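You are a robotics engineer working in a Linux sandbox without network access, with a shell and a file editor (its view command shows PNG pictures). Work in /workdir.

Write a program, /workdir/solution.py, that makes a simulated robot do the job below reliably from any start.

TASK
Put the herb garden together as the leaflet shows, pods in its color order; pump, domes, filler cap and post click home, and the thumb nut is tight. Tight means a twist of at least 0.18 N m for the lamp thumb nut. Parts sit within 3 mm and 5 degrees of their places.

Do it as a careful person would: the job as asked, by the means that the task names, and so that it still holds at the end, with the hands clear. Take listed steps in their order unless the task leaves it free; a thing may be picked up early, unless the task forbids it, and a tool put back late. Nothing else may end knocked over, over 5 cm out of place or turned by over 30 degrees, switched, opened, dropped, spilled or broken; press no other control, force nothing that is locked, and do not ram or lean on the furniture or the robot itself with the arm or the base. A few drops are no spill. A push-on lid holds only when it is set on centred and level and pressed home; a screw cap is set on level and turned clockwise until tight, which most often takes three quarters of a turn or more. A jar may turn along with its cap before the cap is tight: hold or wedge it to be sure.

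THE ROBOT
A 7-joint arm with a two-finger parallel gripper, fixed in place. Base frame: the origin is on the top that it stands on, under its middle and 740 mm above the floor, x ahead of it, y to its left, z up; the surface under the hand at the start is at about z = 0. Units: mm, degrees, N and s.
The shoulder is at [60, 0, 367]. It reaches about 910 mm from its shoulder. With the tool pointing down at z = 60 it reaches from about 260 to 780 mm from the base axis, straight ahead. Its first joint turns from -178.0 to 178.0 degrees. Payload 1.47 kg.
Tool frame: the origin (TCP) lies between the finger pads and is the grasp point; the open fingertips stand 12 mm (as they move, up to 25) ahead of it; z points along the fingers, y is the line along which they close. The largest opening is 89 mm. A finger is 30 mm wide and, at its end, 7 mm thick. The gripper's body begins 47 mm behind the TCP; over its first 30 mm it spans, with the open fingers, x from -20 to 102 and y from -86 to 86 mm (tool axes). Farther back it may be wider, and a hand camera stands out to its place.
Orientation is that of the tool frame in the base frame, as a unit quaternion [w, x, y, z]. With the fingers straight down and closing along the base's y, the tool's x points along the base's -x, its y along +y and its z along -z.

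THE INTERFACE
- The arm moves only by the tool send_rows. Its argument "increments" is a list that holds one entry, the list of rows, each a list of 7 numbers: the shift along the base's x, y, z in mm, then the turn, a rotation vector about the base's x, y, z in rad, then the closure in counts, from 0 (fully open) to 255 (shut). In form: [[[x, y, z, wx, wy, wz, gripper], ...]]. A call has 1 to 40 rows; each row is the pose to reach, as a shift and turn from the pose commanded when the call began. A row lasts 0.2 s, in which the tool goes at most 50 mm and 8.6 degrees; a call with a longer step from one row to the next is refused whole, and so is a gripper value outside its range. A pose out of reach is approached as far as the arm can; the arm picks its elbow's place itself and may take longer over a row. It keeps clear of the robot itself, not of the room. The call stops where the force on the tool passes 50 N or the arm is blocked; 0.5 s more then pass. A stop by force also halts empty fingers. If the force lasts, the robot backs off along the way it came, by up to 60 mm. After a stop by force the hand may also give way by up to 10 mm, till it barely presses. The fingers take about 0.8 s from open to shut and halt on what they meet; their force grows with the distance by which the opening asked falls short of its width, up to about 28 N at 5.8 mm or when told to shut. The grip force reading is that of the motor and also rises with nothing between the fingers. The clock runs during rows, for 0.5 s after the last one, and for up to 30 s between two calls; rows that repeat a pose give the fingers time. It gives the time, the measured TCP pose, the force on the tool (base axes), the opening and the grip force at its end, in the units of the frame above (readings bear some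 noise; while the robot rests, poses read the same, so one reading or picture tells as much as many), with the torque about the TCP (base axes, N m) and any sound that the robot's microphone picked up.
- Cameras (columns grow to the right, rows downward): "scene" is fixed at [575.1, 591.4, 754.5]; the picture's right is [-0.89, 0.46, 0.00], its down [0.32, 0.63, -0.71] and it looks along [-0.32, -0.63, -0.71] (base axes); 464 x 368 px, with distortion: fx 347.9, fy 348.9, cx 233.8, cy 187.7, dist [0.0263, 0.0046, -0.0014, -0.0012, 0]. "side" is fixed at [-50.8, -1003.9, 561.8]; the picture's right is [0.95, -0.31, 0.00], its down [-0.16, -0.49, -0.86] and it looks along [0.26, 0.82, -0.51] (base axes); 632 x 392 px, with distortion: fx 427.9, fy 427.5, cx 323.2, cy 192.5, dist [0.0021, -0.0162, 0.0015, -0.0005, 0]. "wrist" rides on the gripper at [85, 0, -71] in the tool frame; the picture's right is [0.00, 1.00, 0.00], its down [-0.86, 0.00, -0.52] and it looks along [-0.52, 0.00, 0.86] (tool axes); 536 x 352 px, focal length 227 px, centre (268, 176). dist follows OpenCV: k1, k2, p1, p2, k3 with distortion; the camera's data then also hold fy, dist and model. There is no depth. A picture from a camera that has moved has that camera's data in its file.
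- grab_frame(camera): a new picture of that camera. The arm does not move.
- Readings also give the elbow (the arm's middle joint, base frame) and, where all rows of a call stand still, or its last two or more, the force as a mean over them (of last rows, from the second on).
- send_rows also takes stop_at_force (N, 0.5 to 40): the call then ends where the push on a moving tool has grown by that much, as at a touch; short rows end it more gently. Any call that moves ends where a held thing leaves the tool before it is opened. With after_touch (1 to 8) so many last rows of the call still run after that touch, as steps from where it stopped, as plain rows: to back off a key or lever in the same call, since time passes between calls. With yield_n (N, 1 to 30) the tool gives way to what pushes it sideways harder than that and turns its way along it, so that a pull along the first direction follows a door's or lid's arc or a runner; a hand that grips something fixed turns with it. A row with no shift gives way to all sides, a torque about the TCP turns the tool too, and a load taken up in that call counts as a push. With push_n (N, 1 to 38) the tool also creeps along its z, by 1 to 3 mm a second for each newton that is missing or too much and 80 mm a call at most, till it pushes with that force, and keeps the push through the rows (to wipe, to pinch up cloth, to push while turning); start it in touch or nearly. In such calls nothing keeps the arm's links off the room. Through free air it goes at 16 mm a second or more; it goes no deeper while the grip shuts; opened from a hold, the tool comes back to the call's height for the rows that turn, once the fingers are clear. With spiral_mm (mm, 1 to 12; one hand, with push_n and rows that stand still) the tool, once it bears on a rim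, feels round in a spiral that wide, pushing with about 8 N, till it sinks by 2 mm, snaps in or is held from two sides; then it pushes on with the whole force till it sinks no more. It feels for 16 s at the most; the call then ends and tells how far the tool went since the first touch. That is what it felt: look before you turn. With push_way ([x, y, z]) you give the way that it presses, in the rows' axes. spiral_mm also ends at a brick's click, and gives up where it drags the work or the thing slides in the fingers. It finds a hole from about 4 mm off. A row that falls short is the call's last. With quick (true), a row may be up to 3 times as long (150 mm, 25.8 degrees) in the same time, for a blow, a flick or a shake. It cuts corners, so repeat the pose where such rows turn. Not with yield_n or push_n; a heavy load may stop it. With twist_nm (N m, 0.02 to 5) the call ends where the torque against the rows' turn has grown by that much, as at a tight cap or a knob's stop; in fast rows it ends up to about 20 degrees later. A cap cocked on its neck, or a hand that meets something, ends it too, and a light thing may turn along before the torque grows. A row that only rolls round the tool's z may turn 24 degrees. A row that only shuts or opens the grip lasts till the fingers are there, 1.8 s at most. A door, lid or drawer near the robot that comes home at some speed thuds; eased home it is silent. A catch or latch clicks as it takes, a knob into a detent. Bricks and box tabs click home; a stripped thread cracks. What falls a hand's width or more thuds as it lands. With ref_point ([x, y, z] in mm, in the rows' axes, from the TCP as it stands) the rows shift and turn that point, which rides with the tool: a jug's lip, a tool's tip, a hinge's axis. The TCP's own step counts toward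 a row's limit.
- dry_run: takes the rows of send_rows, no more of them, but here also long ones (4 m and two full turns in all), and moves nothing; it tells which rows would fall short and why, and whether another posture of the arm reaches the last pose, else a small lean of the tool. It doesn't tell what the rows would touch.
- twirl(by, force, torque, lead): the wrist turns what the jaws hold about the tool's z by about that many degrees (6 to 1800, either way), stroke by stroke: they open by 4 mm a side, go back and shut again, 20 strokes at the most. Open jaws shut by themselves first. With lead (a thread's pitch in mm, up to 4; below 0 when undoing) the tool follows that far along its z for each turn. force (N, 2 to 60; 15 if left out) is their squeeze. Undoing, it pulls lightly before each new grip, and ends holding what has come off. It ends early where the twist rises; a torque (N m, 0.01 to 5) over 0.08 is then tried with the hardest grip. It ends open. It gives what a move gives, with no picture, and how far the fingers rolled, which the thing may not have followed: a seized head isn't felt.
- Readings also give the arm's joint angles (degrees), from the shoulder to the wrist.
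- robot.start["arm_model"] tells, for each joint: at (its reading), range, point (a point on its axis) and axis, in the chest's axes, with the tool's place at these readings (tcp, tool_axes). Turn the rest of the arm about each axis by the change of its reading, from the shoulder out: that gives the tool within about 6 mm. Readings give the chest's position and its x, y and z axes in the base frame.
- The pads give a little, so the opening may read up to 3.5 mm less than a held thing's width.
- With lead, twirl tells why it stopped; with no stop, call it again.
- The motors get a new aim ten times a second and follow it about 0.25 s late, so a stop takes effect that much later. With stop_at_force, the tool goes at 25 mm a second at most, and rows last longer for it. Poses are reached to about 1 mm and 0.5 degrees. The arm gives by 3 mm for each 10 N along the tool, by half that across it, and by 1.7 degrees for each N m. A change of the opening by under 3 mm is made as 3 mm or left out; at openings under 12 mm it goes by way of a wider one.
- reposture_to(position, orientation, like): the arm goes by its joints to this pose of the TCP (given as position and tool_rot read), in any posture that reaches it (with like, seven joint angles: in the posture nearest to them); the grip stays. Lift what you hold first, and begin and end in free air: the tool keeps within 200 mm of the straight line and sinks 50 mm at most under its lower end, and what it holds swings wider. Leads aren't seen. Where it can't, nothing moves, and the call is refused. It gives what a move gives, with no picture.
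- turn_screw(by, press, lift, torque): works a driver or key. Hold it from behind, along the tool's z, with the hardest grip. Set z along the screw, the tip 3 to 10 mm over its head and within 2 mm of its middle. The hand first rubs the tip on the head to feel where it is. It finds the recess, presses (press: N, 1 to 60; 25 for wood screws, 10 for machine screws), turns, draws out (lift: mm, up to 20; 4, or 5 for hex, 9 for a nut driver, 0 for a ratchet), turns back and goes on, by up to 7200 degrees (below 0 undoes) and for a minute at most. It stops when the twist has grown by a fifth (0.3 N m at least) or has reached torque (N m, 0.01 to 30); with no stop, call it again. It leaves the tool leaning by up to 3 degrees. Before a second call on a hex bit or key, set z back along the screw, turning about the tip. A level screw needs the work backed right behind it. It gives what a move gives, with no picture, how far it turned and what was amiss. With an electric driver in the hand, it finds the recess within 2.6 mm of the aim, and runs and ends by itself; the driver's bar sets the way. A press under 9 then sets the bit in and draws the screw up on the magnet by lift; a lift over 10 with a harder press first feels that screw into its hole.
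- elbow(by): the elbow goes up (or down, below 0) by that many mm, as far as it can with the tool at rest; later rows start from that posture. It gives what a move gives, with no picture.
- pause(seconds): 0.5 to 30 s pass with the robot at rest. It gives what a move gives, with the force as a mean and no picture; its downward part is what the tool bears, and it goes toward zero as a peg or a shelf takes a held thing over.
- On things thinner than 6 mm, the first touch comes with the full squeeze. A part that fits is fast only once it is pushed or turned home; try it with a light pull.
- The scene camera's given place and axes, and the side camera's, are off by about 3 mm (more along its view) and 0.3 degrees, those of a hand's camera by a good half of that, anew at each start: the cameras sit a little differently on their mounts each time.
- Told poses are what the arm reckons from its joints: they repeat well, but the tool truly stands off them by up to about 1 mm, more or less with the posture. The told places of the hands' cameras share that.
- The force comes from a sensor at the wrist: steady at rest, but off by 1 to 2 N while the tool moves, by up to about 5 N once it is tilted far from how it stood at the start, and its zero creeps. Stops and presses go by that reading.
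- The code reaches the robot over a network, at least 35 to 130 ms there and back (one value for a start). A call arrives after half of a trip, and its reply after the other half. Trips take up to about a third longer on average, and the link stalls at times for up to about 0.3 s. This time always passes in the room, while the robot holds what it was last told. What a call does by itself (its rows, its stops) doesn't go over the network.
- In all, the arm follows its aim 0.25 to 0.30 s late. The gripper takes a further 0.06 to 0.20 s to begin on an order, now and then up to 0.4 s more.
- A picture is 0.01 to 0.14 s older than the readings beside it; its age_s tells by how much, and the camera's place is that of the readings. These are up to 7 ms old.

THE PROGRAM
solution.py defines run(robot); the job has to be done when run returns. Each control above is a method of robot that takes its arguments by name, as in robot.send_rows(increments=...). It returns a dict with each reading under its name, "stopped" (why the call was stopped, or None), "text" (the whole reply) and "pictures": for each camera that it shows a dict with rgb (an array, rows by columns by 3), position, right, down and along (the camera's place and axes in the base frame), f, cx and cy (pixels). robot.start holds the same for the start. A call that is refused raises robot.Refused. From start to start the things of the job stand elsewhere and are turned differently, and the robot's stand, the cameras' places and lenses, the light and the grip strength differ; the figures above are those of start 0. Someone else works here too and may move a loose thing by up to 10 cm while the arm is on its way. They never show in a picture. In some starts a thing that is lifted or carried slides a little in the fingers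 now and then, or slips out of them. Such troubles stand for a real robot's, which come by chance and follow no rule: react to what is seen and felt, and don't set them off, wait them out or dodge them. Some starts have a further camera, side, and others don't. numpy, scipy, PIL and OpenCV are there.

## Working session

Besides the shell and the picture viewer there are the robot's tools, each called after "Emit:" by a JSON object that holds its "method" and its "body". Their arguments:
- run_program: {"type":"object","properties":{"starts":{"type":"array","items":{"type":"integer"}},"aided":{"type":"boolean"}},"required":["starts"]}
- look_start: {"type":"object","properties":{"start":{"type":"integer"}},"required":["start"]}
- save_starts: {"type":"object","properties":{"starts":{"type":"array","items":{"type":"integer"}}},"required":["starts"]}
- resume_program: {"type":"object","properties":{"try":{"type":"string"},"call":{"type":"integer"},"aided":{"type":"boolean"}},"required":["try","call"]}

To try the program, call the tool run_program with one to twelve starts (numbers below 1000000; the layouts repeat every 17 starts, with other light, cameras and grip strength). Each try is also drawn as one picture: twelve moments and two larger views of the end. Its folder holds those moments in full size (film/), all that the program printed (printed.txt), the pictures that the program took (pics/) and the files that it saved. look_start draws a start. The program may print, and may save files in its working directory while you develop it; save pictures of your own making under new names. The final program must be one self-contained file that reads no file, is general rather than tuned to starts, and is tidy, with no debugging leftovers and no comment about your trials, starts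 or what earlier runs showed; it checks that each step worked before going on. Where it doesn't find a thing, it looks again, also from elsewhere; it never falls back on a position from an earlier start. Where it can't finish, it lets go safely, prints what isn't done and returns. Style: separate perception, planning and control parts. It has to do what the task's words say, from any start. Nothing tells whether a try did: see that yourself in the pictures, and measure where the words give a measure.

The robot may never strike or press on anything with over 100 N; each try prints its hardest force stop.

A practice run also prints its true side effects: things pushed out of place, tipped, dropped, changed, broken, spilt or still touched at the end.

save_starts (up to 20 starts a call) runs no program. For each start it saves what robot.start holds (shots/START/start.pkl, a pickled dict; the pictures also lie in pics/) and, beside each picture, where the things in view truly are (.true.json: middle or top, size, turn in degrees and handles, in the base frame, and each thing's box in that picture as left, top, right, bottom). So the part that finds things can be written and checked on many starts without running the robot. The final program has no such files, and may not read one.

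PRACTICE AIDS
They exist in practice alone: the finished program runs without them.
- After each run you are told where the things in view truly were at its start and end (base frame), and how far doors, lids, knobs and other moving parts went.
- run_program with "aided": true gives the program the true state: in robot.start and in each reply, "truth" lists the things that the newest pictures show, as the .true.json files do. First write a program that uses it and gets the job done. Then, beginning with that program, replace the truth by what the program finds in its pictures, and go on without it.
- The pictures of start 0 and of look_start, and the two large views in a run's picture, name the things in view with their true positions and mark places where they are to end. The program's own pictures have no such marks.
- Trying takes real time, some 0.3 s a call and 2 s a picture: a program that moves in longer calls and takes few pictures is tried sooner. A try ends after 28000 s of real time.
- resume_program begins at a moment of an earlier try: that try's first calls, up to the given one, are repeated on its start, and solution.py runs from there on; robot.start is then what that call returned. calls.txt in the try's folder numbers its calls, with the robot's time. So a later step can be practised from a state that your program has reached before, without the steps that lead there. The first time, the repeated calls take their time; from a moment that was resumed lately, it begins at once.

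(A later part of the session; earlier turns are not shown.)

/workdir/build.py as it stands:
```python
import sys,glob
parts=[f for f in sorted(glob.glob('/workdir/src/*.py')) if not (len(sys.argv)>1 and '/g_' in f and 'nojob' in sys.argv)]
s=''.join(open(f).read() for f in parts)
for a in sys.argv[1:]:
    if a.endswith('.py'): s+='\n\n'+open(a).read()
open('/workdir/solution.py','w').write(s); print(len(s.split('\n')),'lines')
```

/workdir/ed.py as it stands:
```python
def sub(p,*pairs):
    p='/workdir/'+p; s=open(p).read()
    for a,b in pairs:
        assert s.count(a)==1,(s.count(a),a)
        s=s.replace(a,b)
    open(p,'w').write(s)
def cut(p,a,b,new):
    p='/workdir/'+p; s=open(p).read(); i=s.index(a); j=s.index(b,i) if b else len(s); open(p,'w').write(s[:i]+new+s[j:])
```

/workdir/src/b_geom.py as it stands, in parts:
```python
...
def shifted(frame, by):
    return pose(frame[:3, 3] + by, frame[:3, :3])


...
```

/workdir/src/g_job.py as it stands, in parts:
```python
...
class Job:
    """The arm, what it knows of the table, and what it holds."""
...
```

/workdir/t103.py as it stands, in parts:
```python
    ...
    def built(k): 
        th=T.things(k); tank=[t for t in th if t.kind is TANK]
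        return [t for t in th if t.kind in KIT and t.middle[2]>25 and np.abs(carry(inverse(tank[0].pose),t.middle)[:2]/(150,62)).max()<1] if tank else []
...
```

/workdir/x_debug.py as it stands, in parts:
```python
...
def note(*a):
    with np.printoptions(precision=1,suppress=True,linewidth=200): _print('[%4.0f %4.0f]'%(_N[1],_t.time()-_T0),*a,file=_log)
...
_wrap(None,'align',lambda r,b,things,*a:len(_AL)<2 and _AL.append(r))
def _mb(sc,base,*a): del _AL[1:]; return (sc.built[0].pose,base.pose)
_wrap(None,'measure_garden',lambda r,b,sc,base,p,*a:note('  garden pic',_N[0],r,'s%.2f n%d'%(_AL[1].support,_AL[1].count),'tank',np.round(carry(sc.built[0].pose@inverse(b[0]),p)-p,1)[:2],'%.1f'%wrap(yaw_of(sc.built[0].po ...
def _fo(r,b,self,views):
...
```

```bash
cd /workdir && cat > x_deck.py <<'E'
_ls=leaflet_steps
def leaflet_steps(tank,order):
    s=_ls(tank,order); return s
_lay=Job.lay_in; _ONCE=[1]
def _lay_in(self,step,goal):
    if _ONCE:
        _ONCE.pop(); t=self.scene.built[0].pose; d=t[:3,0]*(9.0 if t[0,0]>0 or t[1,0]>0 else -9.0)
        for th in self.scene.built: th.pose=shifted(th.pose,d)
        goal=shifted(goal,d); note('FAULT',d)
    return _lay(self,step,goal)
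Job.lay_in=_lay_in
_sv2=Job.survey
def _survey2(self): _sv2(self); del self.steps[3:]
Job.survey=_survey2
E
python3 lint.py; python3 build.py x_debug.py x_deck.py && (OMP_NUM_THREADS=1 timeout 550 python3 mock.py 16 | tail -3)
```

```text
unused local to_open {'step'}
unused local _pic {'r', 'b'}
unused local _sa {'b', 'views', 'scene'}
unused local _fo {'r', 'b'}
unused local _sv {'r', 'b'}
unused local _ga {'b', 'n'}
attrs never read set()
long [(2928, 125), (2946, 261), (2949, 298), (2951, 123), (2956, 121), (2958, 154), (2960, 139), (2962, 231), (2967, 301), (2970, 162), (2972, 286), (2974, 167), (2978, 152), (2979, 210), (2980, 134), (2982, 182), (2983, 150), (2994, 122)]
no doc ['_wrap', '__init__', '__init__', '__init__', '__init__', '__init__', '__init__', '_read']
['def to_open(scene, part, step, bound):', 'import pickle,time as _t', "_log=open('log.txt','w',buffering=1); _T0=_t.time(); _N=[0,0.0]", "def _pic(r,b,self): _N[0]+=1; _TR.append(('pic',_N[0],self.tool,self.opening,[(t.kind.name,t.pose) for t in (_J[0].scene.things if _J[0].scene else [])],_J[0].load and (_J[0].load.kind.name,_J[0].load.in_hand),self.mount.error,self.mount.balance,_TRUTH[0])); pickle.dump(_TR,open('trace.pkl','wb'))", "    r=self.robot.grab_frame(camera='wrist'); _TRUTH[0]=r.get('truth'); return r['pictures']['wrist'],self.tool,self.opening", "    pickle.dump((sc.outline,[(t.kind.name,t.pose) for t in sc.things if t.kind in KIT]),open('scene.pkl','wb'))", "    _SK.append((_N[0],len(self.clues),self.kind.name,c,rad,[(s.match,s.fit.support,s.thing.pose) for s in r])); pickle.dump(_SK,open('seek.pkl','wb'))"]
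3041 lines
CRASH
```

Emit:
{"method": "run_program", "body": {"starts": [217,203,212,218]}}

```text
start 217: the program ran to its end; ended at 110 s after 65 calls; force stops 0; side effects: none; picture: runs/046_start217/film.png
truly, at the start (base frame, mm): herb garden tank middle [135.0, -247.0, 44.0], turned -170.0 degrees; planting deck middle [327.0, 87.0, 18.0], turned -1.0 degrees; grow basket middle [195.0, -501.0, 29.0], turned 179.0 degrees; basil seed pod middle [43.0, -398.0, 32.0], turned -16.0 degrees; grow basket middle [561.0, -459.0, 29.0], turned 172.0 degrees; chive seed pod middle [280.0, -711.0, 32.0], turned -174.0 degrees; grow basket middle [164.0, -588.0, 29.0], turned -120.0 degrees; dill seed pod middle [491.0, -538.0, 32.0], turned -12.0 degrees; grow basket middle [248.0, -650.0, 29.0], turned -84.0 degrees; thyme seed pod middle [53.0, -702.0, 32.0], turned -180.0 degrees; water gauge middle [413.0, -509.0, 57.0], turned -83.0 degrees; grow lamp middle [399.0, -239.0, 12.0], turned -92.0 degrees; water pump middle [177.0, -413.0, 20.0], turned 65.0 degrees; grow dome middle [391.0, -57.0, 19.0], turned -103.0 degrees; grow dome middle [236.0, 287.0, 19.0], turned 34.0 degrees; grow dome middle [340.0, 228.0, 19.0], turned 159.0 degrees
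truly, at the end (base frame, mm): herb garden tank middle [135.0, -246.0, 44.0], turned -170.0 degrees; planting deck middle [327.0, 87.0, 18.0], turned -1.0 degrees; grow basket middle [195.0, -501.0, 29.0], turned 179.0 degrees; basil seed pod middle [43.0, -398.0, 32.0], turned -16.0 degrees; grow basket middle [561.0, -459.0, 29.0], turned 172.0 degrees; chive seed pod middle [280.0, -711.0, 32.0], turned -174.0 degrees; grow basket middle [164.0, -588.0, 29.0], turned -120.0 degrees; dill seed pod middle [491.0, -538.0, 32.0], turned -12.0 degrees; grow basket middle [248.0, -650.0, 29.0], turned -84.0 degrees; thyme seed pod middle [53.0, -702.0, 32.0], turned -180.0 degrees; water gauge middle [413.0, -509.0, 57.0], turned -83.0 degrees; grow lamp middle [399.0, -239.0, 12.0], turned -92.0 degrees; water pump middle [131.0, -225.0, 31.0], turned 10.0 degrees; grow dome middle [391.0, -57.0, 19.0], turned -103.0 degrees; grow dome middle [236.0, 287.0, 19.0], turned 34.0 degrees; grow dome middle [340.0, 228.0, 19.0], turned 159.0 degrees
CRASH

start 203: the program ran to its end; ended at 119 s after 73 calls; force stops 0; side effects: none; picture: runs/046_start203/film.png
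truly, at the start (base frame, mm): herb garden tank middle [280.0, -97.0, 44.0], turned -93.0 degrees; planting deck middle [237.0, 165.0, 18.0], turned -2.0 degrees; grow basket middle [123.0, -164.0, 29.0], turned 65.0 degrees; basil seed pod middle [474.0, -420.0, 32.0], turned 49.0 degrees; grow basket middle [200.0, -455.0, 29.0], turned -43.0 degrees; chive seed pod middle [447.0, -478.0, 32.0], turned -72.0 degrees; grow basket middle [146.0, -258.0, 29.0], turned -8.0 degrees; dill seed pod middle [424.0, -606.0, 32.0], turned -90.0 degrees; grow basket middle [265.0, -632.0, 29.0], turned 120.0 degrees; thyme seed pod middle [134.0, -539.0, 32.0], turned 25.0 degrees; water gauge middle [397.0, -397.0, 57.0], turned -95.0 degrees; grow lamp middle [438.0, -96.0, 12.0], turned -91.0 degrees; water pump middle [224.0, -368.0, 20.0], turned -143.0 degrees; grow dome middle [374.0, 354.0, 19.0], turned -126.0 degrees; grow dome middle [177.0, 330.0, 19.0], turned -114.0 degrees; grow dome middle [233.0, 405.0, 19.0], turned 93.0 degrees
truly, at the end (base frame, mm): herb garden tank middle [280.0, -97.0, 44.0], turned -93.0 degrees; planting deck middle [237.0, 165.0, 18.0], turned -2.0 degrees; grow basket middle [123.0, -164.0, 29.0], turned 65.0 degrees; basil seed pod middle [474.0, -420.0, 32.0], turned 49.0 degrees; grow basket middle [200.0, -455.0, 29.0], turned -43.0 degrees; chive seed pod middle [447.0, -478.0, 32.0], turned -72.0 degrees; grow basket middle [146.0, -258.0, 29.0], turned -8.0 degrees; dill seed pod middle [424.0, -606.0, 32.0], turned -90.0 degrees; grow basket middle [265.0, -632.0, 29.0], turned 120.0 degrees; thyme seed pod middle [134.0, -539.0, 32.0], turned 25.0 degrees; water gauge middle [397.0, -397.0, 57.0], turned -95.0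 degrees; grow lamp middle [438.0, -96.0, 12.0], turned -91.0 degrees; water pump middle [259.0, -96.0, 32.0], turned -93.0 degrees; grow dome middle [374.0, 354.0, 19.0], turned -126.0 degrees; grow dome middle [177.0, 330.0, 19.0], turned -114.0 degrees; grow dome middle [233.0, 405.0, 19.0], turned 93.0 degrees
CRASH

start 212: the program ran to its end; ended at 106 s after 65 calls; force stops 0; side effects: none; picture: runs/046_start212/film.png
truly, at the start (base frame, mm): herb garden tank middle [265.0, -230.0, 44.0], turned -96.0 degrees; planting deck middle [280.0, 41.0, 18.0], turned 0.0 degrees; grow basket middle [39.0, -564.0, 29.0], turned -96.0 degrees; basil seed pod middle [305.0, -720.0, 32.0], turned -167.0 degrees; grow basket middle [214.0, -597.0, 29.0], turned 121.0 degrees; chive seed pod middle [325.0, -470.0, 37.0], turned -90.0 degrees; grow basket middle [202.0, -481.0, 29.0], turned 11.0 degrees; dill seed pod middle [207.0, -784.0, 32.0], turned -170.0 degrees; grow basket middle [420.0, -722.0, 29.0], turned -141.0 degrees; thyme seed pod middle [430.0, -632.0, 32.0], turned -16.0 degrees; water gauge middle [406.0, -560.0, 57.0], turned -99.0 degrees; grow lamp middle [446.0, -260.0, 12.0], turned -90.0 degrees; water pump middle [121.0, -464.0, 20.0], turned -175.0 degrees; grow dome middle [431.0, 253.0, 19.0], turned -91.0 degrees; grow dome middle [500.0, 88.0, 19.0], turned 84.0 degrees; grow dome middle [494.0, 178.0, 19.0], turned 115.0 degrees
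truly, at the end (base frame, mm): herb garden tank middle [265.0, -229.0, 44.0], turned -96.0 degrees; planting deck middle [280.0, 41.0, 18.0], turned 0.0 degrees; grow basket middle [39.0, -564.0, 29.0], turned -96.0 degrees; basil seed pod middle [305.0, -720.0, 32.0], turned -167.0 degrees; grow basket middle [214.0, -597.0, 29.0], turned 121.0 degrees; chive seed pod middle [325.0, -470.0, 37.0], turned -90.0 degrees; grow basket middle [202.0, -481.0, 29.0], turned 11.0 degrees; dill seed pod middle [207.0, -784.0, 32.0], turned -170.0 degrees; grow basket middle [420.0, -722.0, 29.0], turned -141.0 degrees; thyme seed pod middle [430.0, -632.0, 32.0], turned -16.0 degrees; water gauge middle [406.0, -560.0, 57.0], turned -99.0 degrees; grow lamp middle [446.0, -260.0, 12.0], turned -90.0 degrees; water pump middle [244.0, -227.0, 31.0], turned -96.0 degrees; grow dome middle [431.0, 253.0, 19.0], turned -91.0 degrees; grow dome middle [500.0, 88.0, 19.0], turned 84.0 degrees; grow dome middle [494.0, 178.0, 19.0], turned 115.0 degrees
CRASH

start 218: the program ran to its end; ended at 119 s after 71 calls; force stops 0; side effects: none; picture: runs/046_start218/film.png
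truly, at the start (base frame, mm): herb garden tank middle [270.0, -245.0, 44.0], turned -91.0 degrees; planting deck middle [297.0, 16.0, 18.0], turned -3.0 degrees; grow basket middle [-9.0, -439.0, 29.0], turned 30.0 degrees; basil seed pod middle [451.0, -674.0, 32.0], turned 33.0 degrees; grow basket middle [77.0, -673.0, 29.0], turned 58.0 degrees; chive seed pod middle [74.0, -545.0, 32.0], turned -90.0 degrees; grow basket middle [575.0, -603.0, 29.0], turned -24.0 degrees; dill seed pod middle [498.0, -562.0, 32.0], turned -50.0 degrees; grow basket middle [231.0, -727.0, 29.0], turned 40.0 degrees; thyme seed pod middle [394.0, -690.0, 32.0], turned 54.0 degrees; water gauge middle [398.0, -568.0, 57.0], turned -88.0 degrees; grow lamp middle [427.0, -308.0, 12.0], turned -92.0 degrees; water pump middle [124.0, -383.0, 20.0], turned -108.0 degrees; grow dome middle [188.0, 149.0, 19.0], turned -92.0 degrees; grow dome middle [270.0, 187.0, 19.0], turned 9.0 degrees; grow dome middle [366.0, 147.0, 19.0], turned 99.0 degrees
truly, at the end (base frame, mm): herb garden tank middle [270.0, -245.0, 44.0], turned -91.0 degrees; planting deck middle [297.0, 16.0, 18.0], turned -3.0 degrees; grow basket middle [-9.0, -439.0, 29.0], turned 30.0 degrees; basil seed pod middle [451.0, -674.0, 32.0], turned 33.0 degrees; grow basket middle [77.0, -673.0, 29.0], turned 58.0 degrees; chive seed pod middle [74.0, -545.0, 32.0], turned -90.0 degrees; grow basket middle [575.0, -603.0, 29.0], turned -24.0 degrees; dill seed pod middle [498.0, -562.0, 32.0], turned -50.0 degrees; grow basket middle [231.0, -727.0, 29.0], turned 40.0 degrees; thyme seed pod middle [394.0, -690.0, 32.0], turned 54.0 degrees; water gauge middle [398.0, -568.0, 57.0], turned -88.0 degrees;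 grow lamp middle [427.0, -308.0, 12.0], turned -92.0 degrees; water pump middle [249.0, -244.0, 31.0], turned 88.0 degrees; grow dome middle [188.0, 149.0, 19.0], turned -92.0 degrees; grow dome middle [270.0, 187.0, 19.0], turned 9.0 degrees; grow dome middle [366.0, 147.0, 19.0], turned 99.0 degrees
CRASH
```

```bash
cd /workdir && tail -25 runs/046_start217/log.txt | cut -c1-220; echo ------; tail -22 /tmp/mk/log16.txt | cut -c1-220
```

```text
[ 105  158]   bear 22.0 k10.4 moved [-0.7  0.6 -1.6] [[0,0,3],[-1,0,6],[-6,0,5],[-1,-1,0]]
[ 110  162] CRASH Traceback (most recent call last):
  File "solution.py", line 3023, in run
    try: _run(_Robot(robot))
         ~~~~^^^^^^^^^^^^^^^
  File "solution.py", line 2940, in run
    if not job.attempt(step.name, functools.partial(job.advance, step), 12):
           ~~~~~~~~~~~^^^^^^^^^^^^^^^^^^^^^^^^^^^^^^^^^^^^^^^^^^^^^^^^^^^^^
  File "solution.py", line 2456, in attempt
    action()
    ~~~~~~^^
  File "solution.py", line 2908, in advance
    self.measure_tank()
    ~~~~~~~~~~~~~~~~~^^
  File "solution.py", line 2805, in measure_tank
    locate_garden(self.scene, self.scene.built[0].middle, [self.arm.look()])
    ~~~~~~~~~~~~~^^^^^^^^^^^^^^^^^^^^^^^^^^^^^^^^^^^^^^^^^^^^^^^^^^^^^^^^^^^
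  File "solution.py", line 1240, in locate_garden
    if not measure_garden(scene, scene.built[0], point, views, shift=shift):
           ~~~~~~~~~~~~~~^^^^^^^^^^^^^^^^^^^^^^^^^^^^^^^^^^^^^^^^^^^^^^^^^^
  File "solution.py", line 2960, in g
    b=before(*a,**k) if before else None
      ~~~~~~^^^^^^^^
TypeError: _mb() got an unexpected keyword argument 'shift'

------
[   1    0] survey 0 pics lack [] ['green pod', 'purple pod', 'yellow pod', 'red pod'] mount [0.0, 0.0, 0.0, 0.0, 0.0, 0.0]
[   1    4] plan pump ('1.9 tilt 0 at', [224.0, -368.0], '', 'lean 0')
[   4    4]   sight pic 1 pump m1.00 s1.00 n50 d [0. 0.] 0.0
[   6    4]   feel True off [0. 0. 0.] z39.3 F[0 0 0] w68.0 
[   7    4]   grasp z39.3 F[0 0 0] w51.0 
[  12    4]   slide [0. 0. 0.] [0. 0. 0.] 
[  12    4]   garden pic 4 True s1.00 n50 tank [ 0. -0.] 0.0 base [ 0. -0.]
[  15    4]   feel True off [0. 0. 0.] z61.3 F[0 0 0] w51.0 
[  17    4]   feel False off [0.  0.  4.4] z51.7 F[0 0 0] w51.0 d by as much as wa
[  18    4]    reply snap None w 51 
[  19    4]   bear 22.0 k11.9 moved [0.  0.  0.6] [[0,0,0],[0,0,0]]
[  22    4] CRASH Traceback (most recent call last):
  File "<string>", line 75, in run
  File "<string>", line 2940, in run
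  File "<string>", line 2456, in attempt
  File "<string>", line 2908, in advance
  File "<string>", line 2805, in measure_tank
  File "<string>", line 1240, in locate_garden
  File "<string>", line 12, in g
TypeError: _mb() got an unexpected keyword argument 'shift'
```

```bash
cd /workdir && python3 - <<'E'
from ed import sub
sub('x_debug.py',("def _mb(sc,base,*a):","def _mb(sc,base,*a,**k):"),("lambda r,b,sc,base,p,*a:note('  garden pic'","lambda r,b,sc,base,p,*a,**k:note('  garden pic'"))
E
python3 build.py x_debug.py x_deck.py && (OMP_NUM_THREADS=1 timeout 550 python3 mock.py 16 | tail -3); grep -c LOGERR /tmp/mk/log16.txt; python3 -c "compile(open('solution.py').read(),'s','exec')"
```

```text
3041 lines
The herb garden is put together.
0
```

Emit:
{"method": "run_program", "body": {"starts": [217,203,212]}}

```text
start 217: the program ran to its end; ended at 400 s after 215 calls; force stops 0; side effects: none; picture: runs/047_start217/film.png
truly, at the start (base frame, mm): herb garden tank middle [135.0, -247.0, 44.0], turned -170.0 degrees; planting deck middle [327.0, 87.0, 18.0], turned -1.0 degrees; grow basket middle [195.0, -501.0, 29.0], turned 179.0 degrees; basil seed pod middle [43.0, -398.0, 32.0], turned -16.0 degrees; grow basket middle [561.0, -459.0, 29.0], turned 172.0 degrees; chive seed pod middle [280.0, -711.0, 32.0], turned -174.0 degrees; grow basket middle [164.0, -588.0, 29.0], turned -120.0 degrees; dill seed pod middle [491.0, -538.0, 32.0], turned -12.0 degrees; grow basket middle [248.0, -650.0, 29.0], turned -84.0 degrees; thyme seed pod middle [53.0, -702.0, 32.0], turned -180.0 degrees; water gauge middle [413.0, -509.0, 57.0], turned -83.0 degrees; grow lamp middle [399.0, -239.0, 12.0], turned -92.0 degrees;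 water pump middle [177.0, -413.0, 20.0], turned 65.0 degrees; grow dome middle [391.0, -57.0, 19.0], turned -103.0 degrees; grow dome middle [236.0, 287.0, 19.0], turned 34.0 degrees; grow dome middle [340.0, 228.0, 19.0], turned 159.0 degrees
truly, at the end (base frame, mm): herb garden tank middle [135.0, -248.0, 44.0], turned -170.0 degrees; planting deck middle [133.0, -233.0, 97.0], turned -170.0 degrees; grow basket middle [244.0, -236.0, 79.0], turned 15.0 degrees; basil seed pod middle [43.0, -398.0, 32.0], turned -16.0 degrees; grow basket middle [561.0, -459.0, 29.0], turned 172.0 degrees; chive seed pod middle [280.0, -711.0, 32.0], turned -174.0 degrees; grow basket middle [164.0, -588.0, 29.0], turned -120.0 degrees; dill seed pod middle [491.0, -538.0, 32.0], turned -12.0 degrees; grow basket middle [248.0, -650.0, 29.0], turned -84.0 degrees; thyme seed pod middle [53.0, -702.0, 32.0], turned -180.0 degrees; water gauge middle [413.0, -509.0, 57.0], turned -83.0 degrees; grow lamp middle [399.0, -239.0, 12.0], turned -92.0 degrees; water pump middle [131.0, -228.0, 31.0], turned 10.0 degrees; grow dome middle [391.0, -57.0, 19.0], turned -103.0 degrees; grow dome middle [236.0, 287.0, 19.0], turned 34.0 degrees; grow dome middle [340.0, 228.0, 19.0], turned 159.0 degrees
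deck: the part is not seen in its seat
The herb garden is put together.

start 203: the program ran to its end; ended at 389 s after 188 calls; force stops 0; side effects: none; picture: runs/047_start203/film.png
truly, at the start (base frame, mm): herb garden tank middle [280.0, -97.0, 44.0], turned -93.0 degrees; planting deck middle [237.0, 165.0, 18.0], turned -2.0 degrees; grow basket middle [123.0, -164.0, 29.0], turned 65.0 degrees; basil seed pod middle [474.0, -420.0, 32.0], turned 49.0 degrees; grow basket middle [200.0, -455.0, 29.0], turned -43.0 degrees; chive seed pod middle [447.0, -478.0, 32.0], turned -72.0 degrees; grow basket middle [146.0, -258.0, 29.0], turned -8.0 degrees; dill seed pod middle [424.0, -606.0, 32.0], turned -90.0 degrees; grow basket middle [265.0, -632.0, 29.0], turned 120.0 degrees; thyme seed pod middle [134.0, -539.0, 32.0], turned 25.0 degrees; water gauge middle [397.0, -397.0, 57.0], turned -95.0 degrees; grow lamp middle [438.0, -96.0, 12.0], turned -91.0 degrees; water pump middle [224.0, -368.0, 20.0], turned -143.0 degrees; grow dome middle [374.0, 354.0, 19.0], turned -126.0 degrees; grow dome middle [177.0, 330.0, 19.0], turned -114.0 degrees; grow dome middle [233.0, 405.0, 19.0], turned 93.0 degrees
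truly, at the end (base frame, mm): herb garden tank middle [279.0, -97.0, 44.0], turned -93.0 degrees; planting deck middle [264.0, -96.0, 97.0], turned -94.0 degrees; grow basket middle [123.0, -164.0, 29.0], turned 65.0 degrees; basil seed pod middle [474.0, -420.0, 32.0], turned 49.0 degrees; grow basket middle [293.0, 11.0, 79.0], turned 13.0 degrees; chive seed pod middle [447.0, -478.0, 32.0], turned -72.0 degrees; grow basket middle [146.0, -258.0, 29.0], turned -8.0 degrees; dill seed pod middle [424.0, -606.0, 32.0], turned -90.0 degrees; grow basket middle [265.0, -632.0, 29.0], turned 120.0 degrees; thyme seed pod middle [134.0, -539.0, 32.0], turned 25.0 degrees; water gauge middle [397.0, -397.0, 57.0], turned -95.0 degrees; grow lamp middle [438.0, -96.0, 12.0], turned -91.0 degrees; water pump middle [258.0, -96.0, 31.0], turned -94.0 degrees; grow dome middle [374.0, 354.0, 19.0], turned -126.0 degrees; grow dome middle [177.0, 330.0, 19.0], turned -114.0 degrees; grow dome middle [233.0, 405.0, 19.0], turned 93.0 degrees
deck: the part is not seen in its seat
The herb garden is put together.

start 212: the program ran to its end; ended at 401 s after 233 calls; force stops 0; side effects: none; picture: runs/047_start212/film.png
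truly, at the start (base frame, mm): herb garden tank middle [265.0, -230.0, 44.0], turned -96.0 degrees; planting deck middle [280.0, 41.0, 18.0], turned 0.0 degrees; grow basket middle [39.0, -564.0, 29.0], turned -96.0 degrees; basil seed pod middle [305.0, -720.0, 32.0], turned -167.0 degrees; grow basket middle [214.0, -597.0, 29.0], turned 121.0 degrees; chive seed pod middle [325.0, -470.0, 37.0], turned -90.0 degrees; grow basket middle [202.0, -481.0, 29.0], turned 11.0 degrees; dill seed pod middle [207.0, -784.0, 32.0], turned -170.0 degrees; grow basket middle [420.0, -722.0, 29.0], turned -141.0 degrees; thyme seed pod middle [430.0, -632.0, 32.0], turned -16.0 degrees; water gauge middle [406.0, -560.0, 57.0], turned -99.0 degrees; grow lamp middle [446.0, -260.0, 12.0], turned -90.0 degrees; water pump middle [121.0, -464.0, 20.0], turned -175.0 degrees; grow dome middle [431.0, 253.0, 19.0], turned -91.0 degrees; grow dome middle [500.0, 88.0, 19.0], turned 84.0 degrees; grow dome middle [494.0, 178.0, 19.0], turned 115.0 degrees
truly, at the end (base frame, mm): herb garden tank middle [266.0, -230.0, 44.0], turned -96.0 degrees; planting deck middle [249.0, -228.0, 97.0], turned -96.0 degrees; grow basket middle [39.0, -564.0, 29.0], turned -96.0 degrees; basil seed pod middle [305.0, -720.0, 32.0], turned -167.0 degrees; grow basket middle [214.0, -597.0, 29.0], turned 121.0 degrees; chive seed pod middle [325.0, -470.0, 37.0], turned -90.0 degrees; grow basket middle [282.0, -124.0, 79.0], turned -85.0 degrees; dill seed pod middle [207.0, -784.0, 32.0], turned -170.0 degrees; grow basket middle [420.0, -722.0, 29.0], turned -141.0 degrees; thyme seed pod middle [430.0, -632.0, 32.0], turned -16.0 degrees; water gauge middle [406.0, -560.0, 57.0],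 turned -99.0 degrees; grow lamp middle [446.0, -260.0, 12.0], turned -90.0 degrees; water pump middle [245.0, -228.0, 31.0], turned -96.0 degrees; grow dome middle [431.0, 253.0, 19.0], turned -91.0 degrees; grow dome middle [500.0, 88.0, 19.0], turned 84.0 degrees; grow dome middle [494.0, 178.0, 19.0], turned 115.0 degrees
deck: the jaws shut to 0 mm instead of 12 mm
deck: the part is not seen in its seat
The herb garden is put together.
```

```bash
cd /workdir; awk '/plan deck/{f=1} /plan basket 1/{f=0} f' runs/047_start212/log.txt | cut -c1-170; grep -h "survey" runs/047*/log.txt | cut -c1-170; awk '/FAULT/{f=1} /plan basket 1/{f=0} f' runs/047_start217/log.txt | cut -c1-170
```

```text
[ 129  149] plan deck ('1.3 tilt 12 at', [281.0, 42.0], '', 'lean 0')
[ 134  152]   sight pic 21 deck m0.85 s0.64 n128 d [-0.2 -0. ] 0.0
[ 146  159]   feel True off [ 0.7  0.2 -0.1] z42.9 F[ 0.  0. -0.] w27.7 
[ 148  161] PRINT deck: the jaws shut to 0 mm instead of 12 mm
[ 152  163]  look_for deck [280.3  41.6  17.5]
[ 167  173]   garden pic 24 True s0.79 n229 tank [0.3 0.5] 0.0 base [0.3 0.5]
[ 167  180]    cand pic 24 3 views deck m0.88 s0.84 [295.  83.  18.] lean 0
[ 167  180]    cand pic 24 3 views deck m0.78 s0.30 [295.  83.  18.] lean 0
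[ 167  180]    cand pic 24 3 views deck m0.41 s0.52 [367.  83.  18.] lean 0
[ 181  195]    cand pic 27 6 views deck m0.91 s0.80 [295.  83.  17.] lean 0
[ 181  195]    cand pic 27 6 views deck m0.89 s0.77 [296.  83.  17.] lean 0
[ 181  195]  looked; lack []
[ 181  195] plan deck ('1.1 tilt 12 at', [295.0, 83.0], '', 'lean 0')
[ 190  201]   sight pic 28 deck m0.85 s0.65 n130 d [-1.3 -0.3] 0.1
[ 201  206]   feel True off [-0.4  0.4 -0.2] z42.8 F[ 0.  0. -0.] w28.1 
[ 204  208]   grasp z42.8 F[0. 0. 0.] w12.2 
[ 211  217]   slide [0.7 0.3 0.6] [ 0.1 -0.1  0.1] s0.75 n204
[ 211  217]   garden pic 31 True s0.94 n45 tank [-0.1  0.1] 0.0 base [-0.1  0.1]
[ 214  219] FAULT [0.9 9.  0. ]
[ 217  222]   feel True off [-0.2 -0.2 -0.3] z134.5 F[ 1.  0. -2.] w12.2 
[ 221  227]   feel False off [0.3 0.9 3.3] z122.1 F[ 1.  1. -2.] w12.2 : the force on the
[ 224  229]   garden pic 32 True s0.59 n170 tank [ 0.2 -0.7] -0.0 base [ 0.2 -0.7]
[ 236  237]   garden pic 34 True s0.71 n498 tank [-0.4  0.8] 0.1 base [-0.4  0.8]
[ 236  237] PRINT deck: the part is not seen in its seat
[ 252  246]   feel True off [-0.6 -0.5  0.3] z122.7 F[ 1.  0. -0.] w27.7 
[ 255  249]   grasp z122.5 F[-0.  0.  1.] w12.2 
[ 261  256]   slide [ 0.3 -0.3  0.4] [-0.  0. -0.] s0.53 n195
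[ 271  264]   feel True off [ 0.1 -0.2  0.2] z60.8 F[ 1.  0. -3.] w12.2 
[ 275  267]   feel False off [ 0.7 -0.2 11.3] z43.9 F[ 1. -0. -2.] w12.2 : the force on the
[ 292  277]   garden pic 39 True s0.82 n352 tank [-0.7 -9.5] -0.1 base [-0.7 -9.5]
[ 292  277]  look_for deck [330.   30.   17.5]
[ 303  286]   garden pic 42 True s0.74 n252 tank [-0.1  0.3] -0.0 base [-0.1  0.3]
[ 303  293]    cand pic 42 3 views deck m0.87 s0.77 [331.  31.  17.] lean 0
[ 303  293]    cand pic 42 3 views deck m0.87 s0.77 [331.  31.  17.] lean 0
[ 303  293]    cand pic 42 3 views deck m0.87 s0.77 [331.  31.  17.] lean 0
[ 318  308]    cand pic 45 6 views deck m0.90 s0.76 [331.  30.  17.] lean 0
[ 318  308]    cand pic 45 6 views deck m0.91 s0.69 [331.  30.  17.] lean 0
[ 318  308]  looked; lack []
[ 318  310] plan deck ('1.7 tilt 0 at', [331.0, 30.0], '', 'lean 0')
[ 328  315]   sight pic 46 deck m0.77 s0.75 n147 d [-0.1  0.4] 0.2
[ 337  320]   feel True off [-0.6  0.3  0.4] z41.3 F[ 1.  0. -1.] w28.1 
[ 340  322]   grasp z40.0 F[2. 0. 1.] w12.2 
[ 347  331]   slide [ 0.6  0.2 -0.3] [-0.  -0.1 -0. ] s0.74 n199
[ 347  331]   garden pic 49 True s0.96 n43 tank [ 0.1 -0. ] 0.1 base [ 0.1 -0. ]
[ 352  336]   feel True off [-0.2  0.2  0.2] z133.1 F[ 0.  0. -2.] w12.2 
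[ 357  342]   feel False off [ 0.1 -0.6  2. ] z118.9 F[ 1.  0. -1.] w12.2 : the force on the
[ 360  344]   garden pic 50 True s0.73 n186 tank [-0.4  0.1] -0.2 base [-0.4  0.1]
[ 360  344]   sight pic 50 deck m0.71 s0.75 n154 d [-0.   0.3] 0.0
[  34   69] survey 14 pics lack [] ['green pod', 'purple pod', 'yellow pod', 'red pod'] mount [1.87, -1.36, 2.45, 0.07, 0.02, 0.03]
[  35   73] survey 14 pics lack [] ['green pod', 'purple pod', 'yellow pod', 'red pod'] mount [1.33, -1.0, -0.36, -0.11, -0.19, -0.08]
[  34   71] survey 14 pics lack [] ['green pod', 'purple pod', 'yellow pod', 'red pod'] mount [-2.16, -0.32, -3.6, 0.07, -0.23, -0.09]
[ 212  253] FAULT [8.8 1.6 0. ]
[ 215  256]   feel True off [-0.6  0.3 -0.4] z134.7 F[-0.  0. -1.] w12.1 
[ 222  263]   feel False off [ 0.9 -0.1  2.5] z121.6 F[ 0. -0. -1.] w12.1 : the force on the
[ 224  265]   garden pic 28 True s0.69 n175 tank [1.2 0. ] -0.1 base [1.2 0. ]
[ 235  272]   garden pic 30 True s0.66 n469 tank [-0.5 -0.3] 0.1 base [-0.5 -0.3]
[ 235  272] PRINT deck: the part is not seen in its seat
[ 255  286]   feel True off [0.  0.  0.3] z124.6 F[ 0. -0.  0.] w28.1 
[ 258  289]   grasp z123.4 F[ 0. -0.  0.] w12.1 
[ 267  299]   slide [-0.8  0.1  1.7] [ 0.3  0.4 -0.3] s0.76 n210
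[ 274  306]   feel True off [0.2 0.1 0.2] z60.3 F[-0. -0. -1.] w12.1 
[ 279  310]   feel False off [ 0.2 -0.1 10.8] z42.9 F[-0.  0. -0.] w12.1 : the force on the
[ 294  320]   garden pic 35 True s0.78 n345 tank [-9.4 -4.1] -1.0 base [-9.4 -4.1]
[ 294  320]  look_for deck [345.   90.   17.5]
[ 304  334]    cand pic 38 3 views deck m0.88 s0.82 [346.  91.  17.] lean 0
[ 304  334]    cand pic 38 3 views deck m0.88 s0.82 [346.  91.  17.] lean 0
[ 304  334]    cand pic 38 3 views deck m0.40 s0.17 [350.  99.  43.] lean 22
[ 317  347]    cand pic 41 6 views deck m0.92 s0.73 [346.  91.  17.] lean 0
[ 317  347]    cand pic 41 6 views deck m0.90 s0.72 [346.  91.  17.] lean 0
[ 317  347]  looked; lack []
[ 317  351] plan deck ('2.5 tilt 32 at', [346.0, 91.0], '', 'lean 0')
[ 329  359]   sight pic 42 deck m0.74 s0.77 n160 d [-0.2 -0.2] -0.3
[ 336  363]   feel True off [ 0.5 -0.  -0.1] z42.7 F[ 0. -0.  0.] w28.1 
[ 338  365]   grasp z42.9 F[0. 0. 0.] w12.1 
[ 347  376]   slide [ 0.1 -0.1  0.3] [-0.2 -0.1  0.1] s0.74 n224
[ 347  376]   garden pic 45 True s0.42 n19 tank [0. 0.] 0.0 base [0. 0.]
[ 354  381]   feel True off [-0.6  0.1 -0. ] z135.2 F[-0. -0. -1.] w12.1 
[ 360  388]   feel False off [0.5 0.8 2.6] z121.8 F[ 0.  0. -1.] w12.1 : the force on the
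[ 362  391]   garden pic 46 True s0.72 n186 tank [0.8 0.9] -0.2 base [0.8 0.9]
[ 362  391]   sight pic 46 deck m0.64 s0.74 n161 d [ 0.1 -0. ] 0.0
```

```bash
cd /workdir && cp -r src backup/src_048 && python3 build.py x_debug.py && python3 -c "compile(open('solution.py').read(),'s','exec')" && grep -c "FAULT" solution.py
```

```text
3025 lines
0
```

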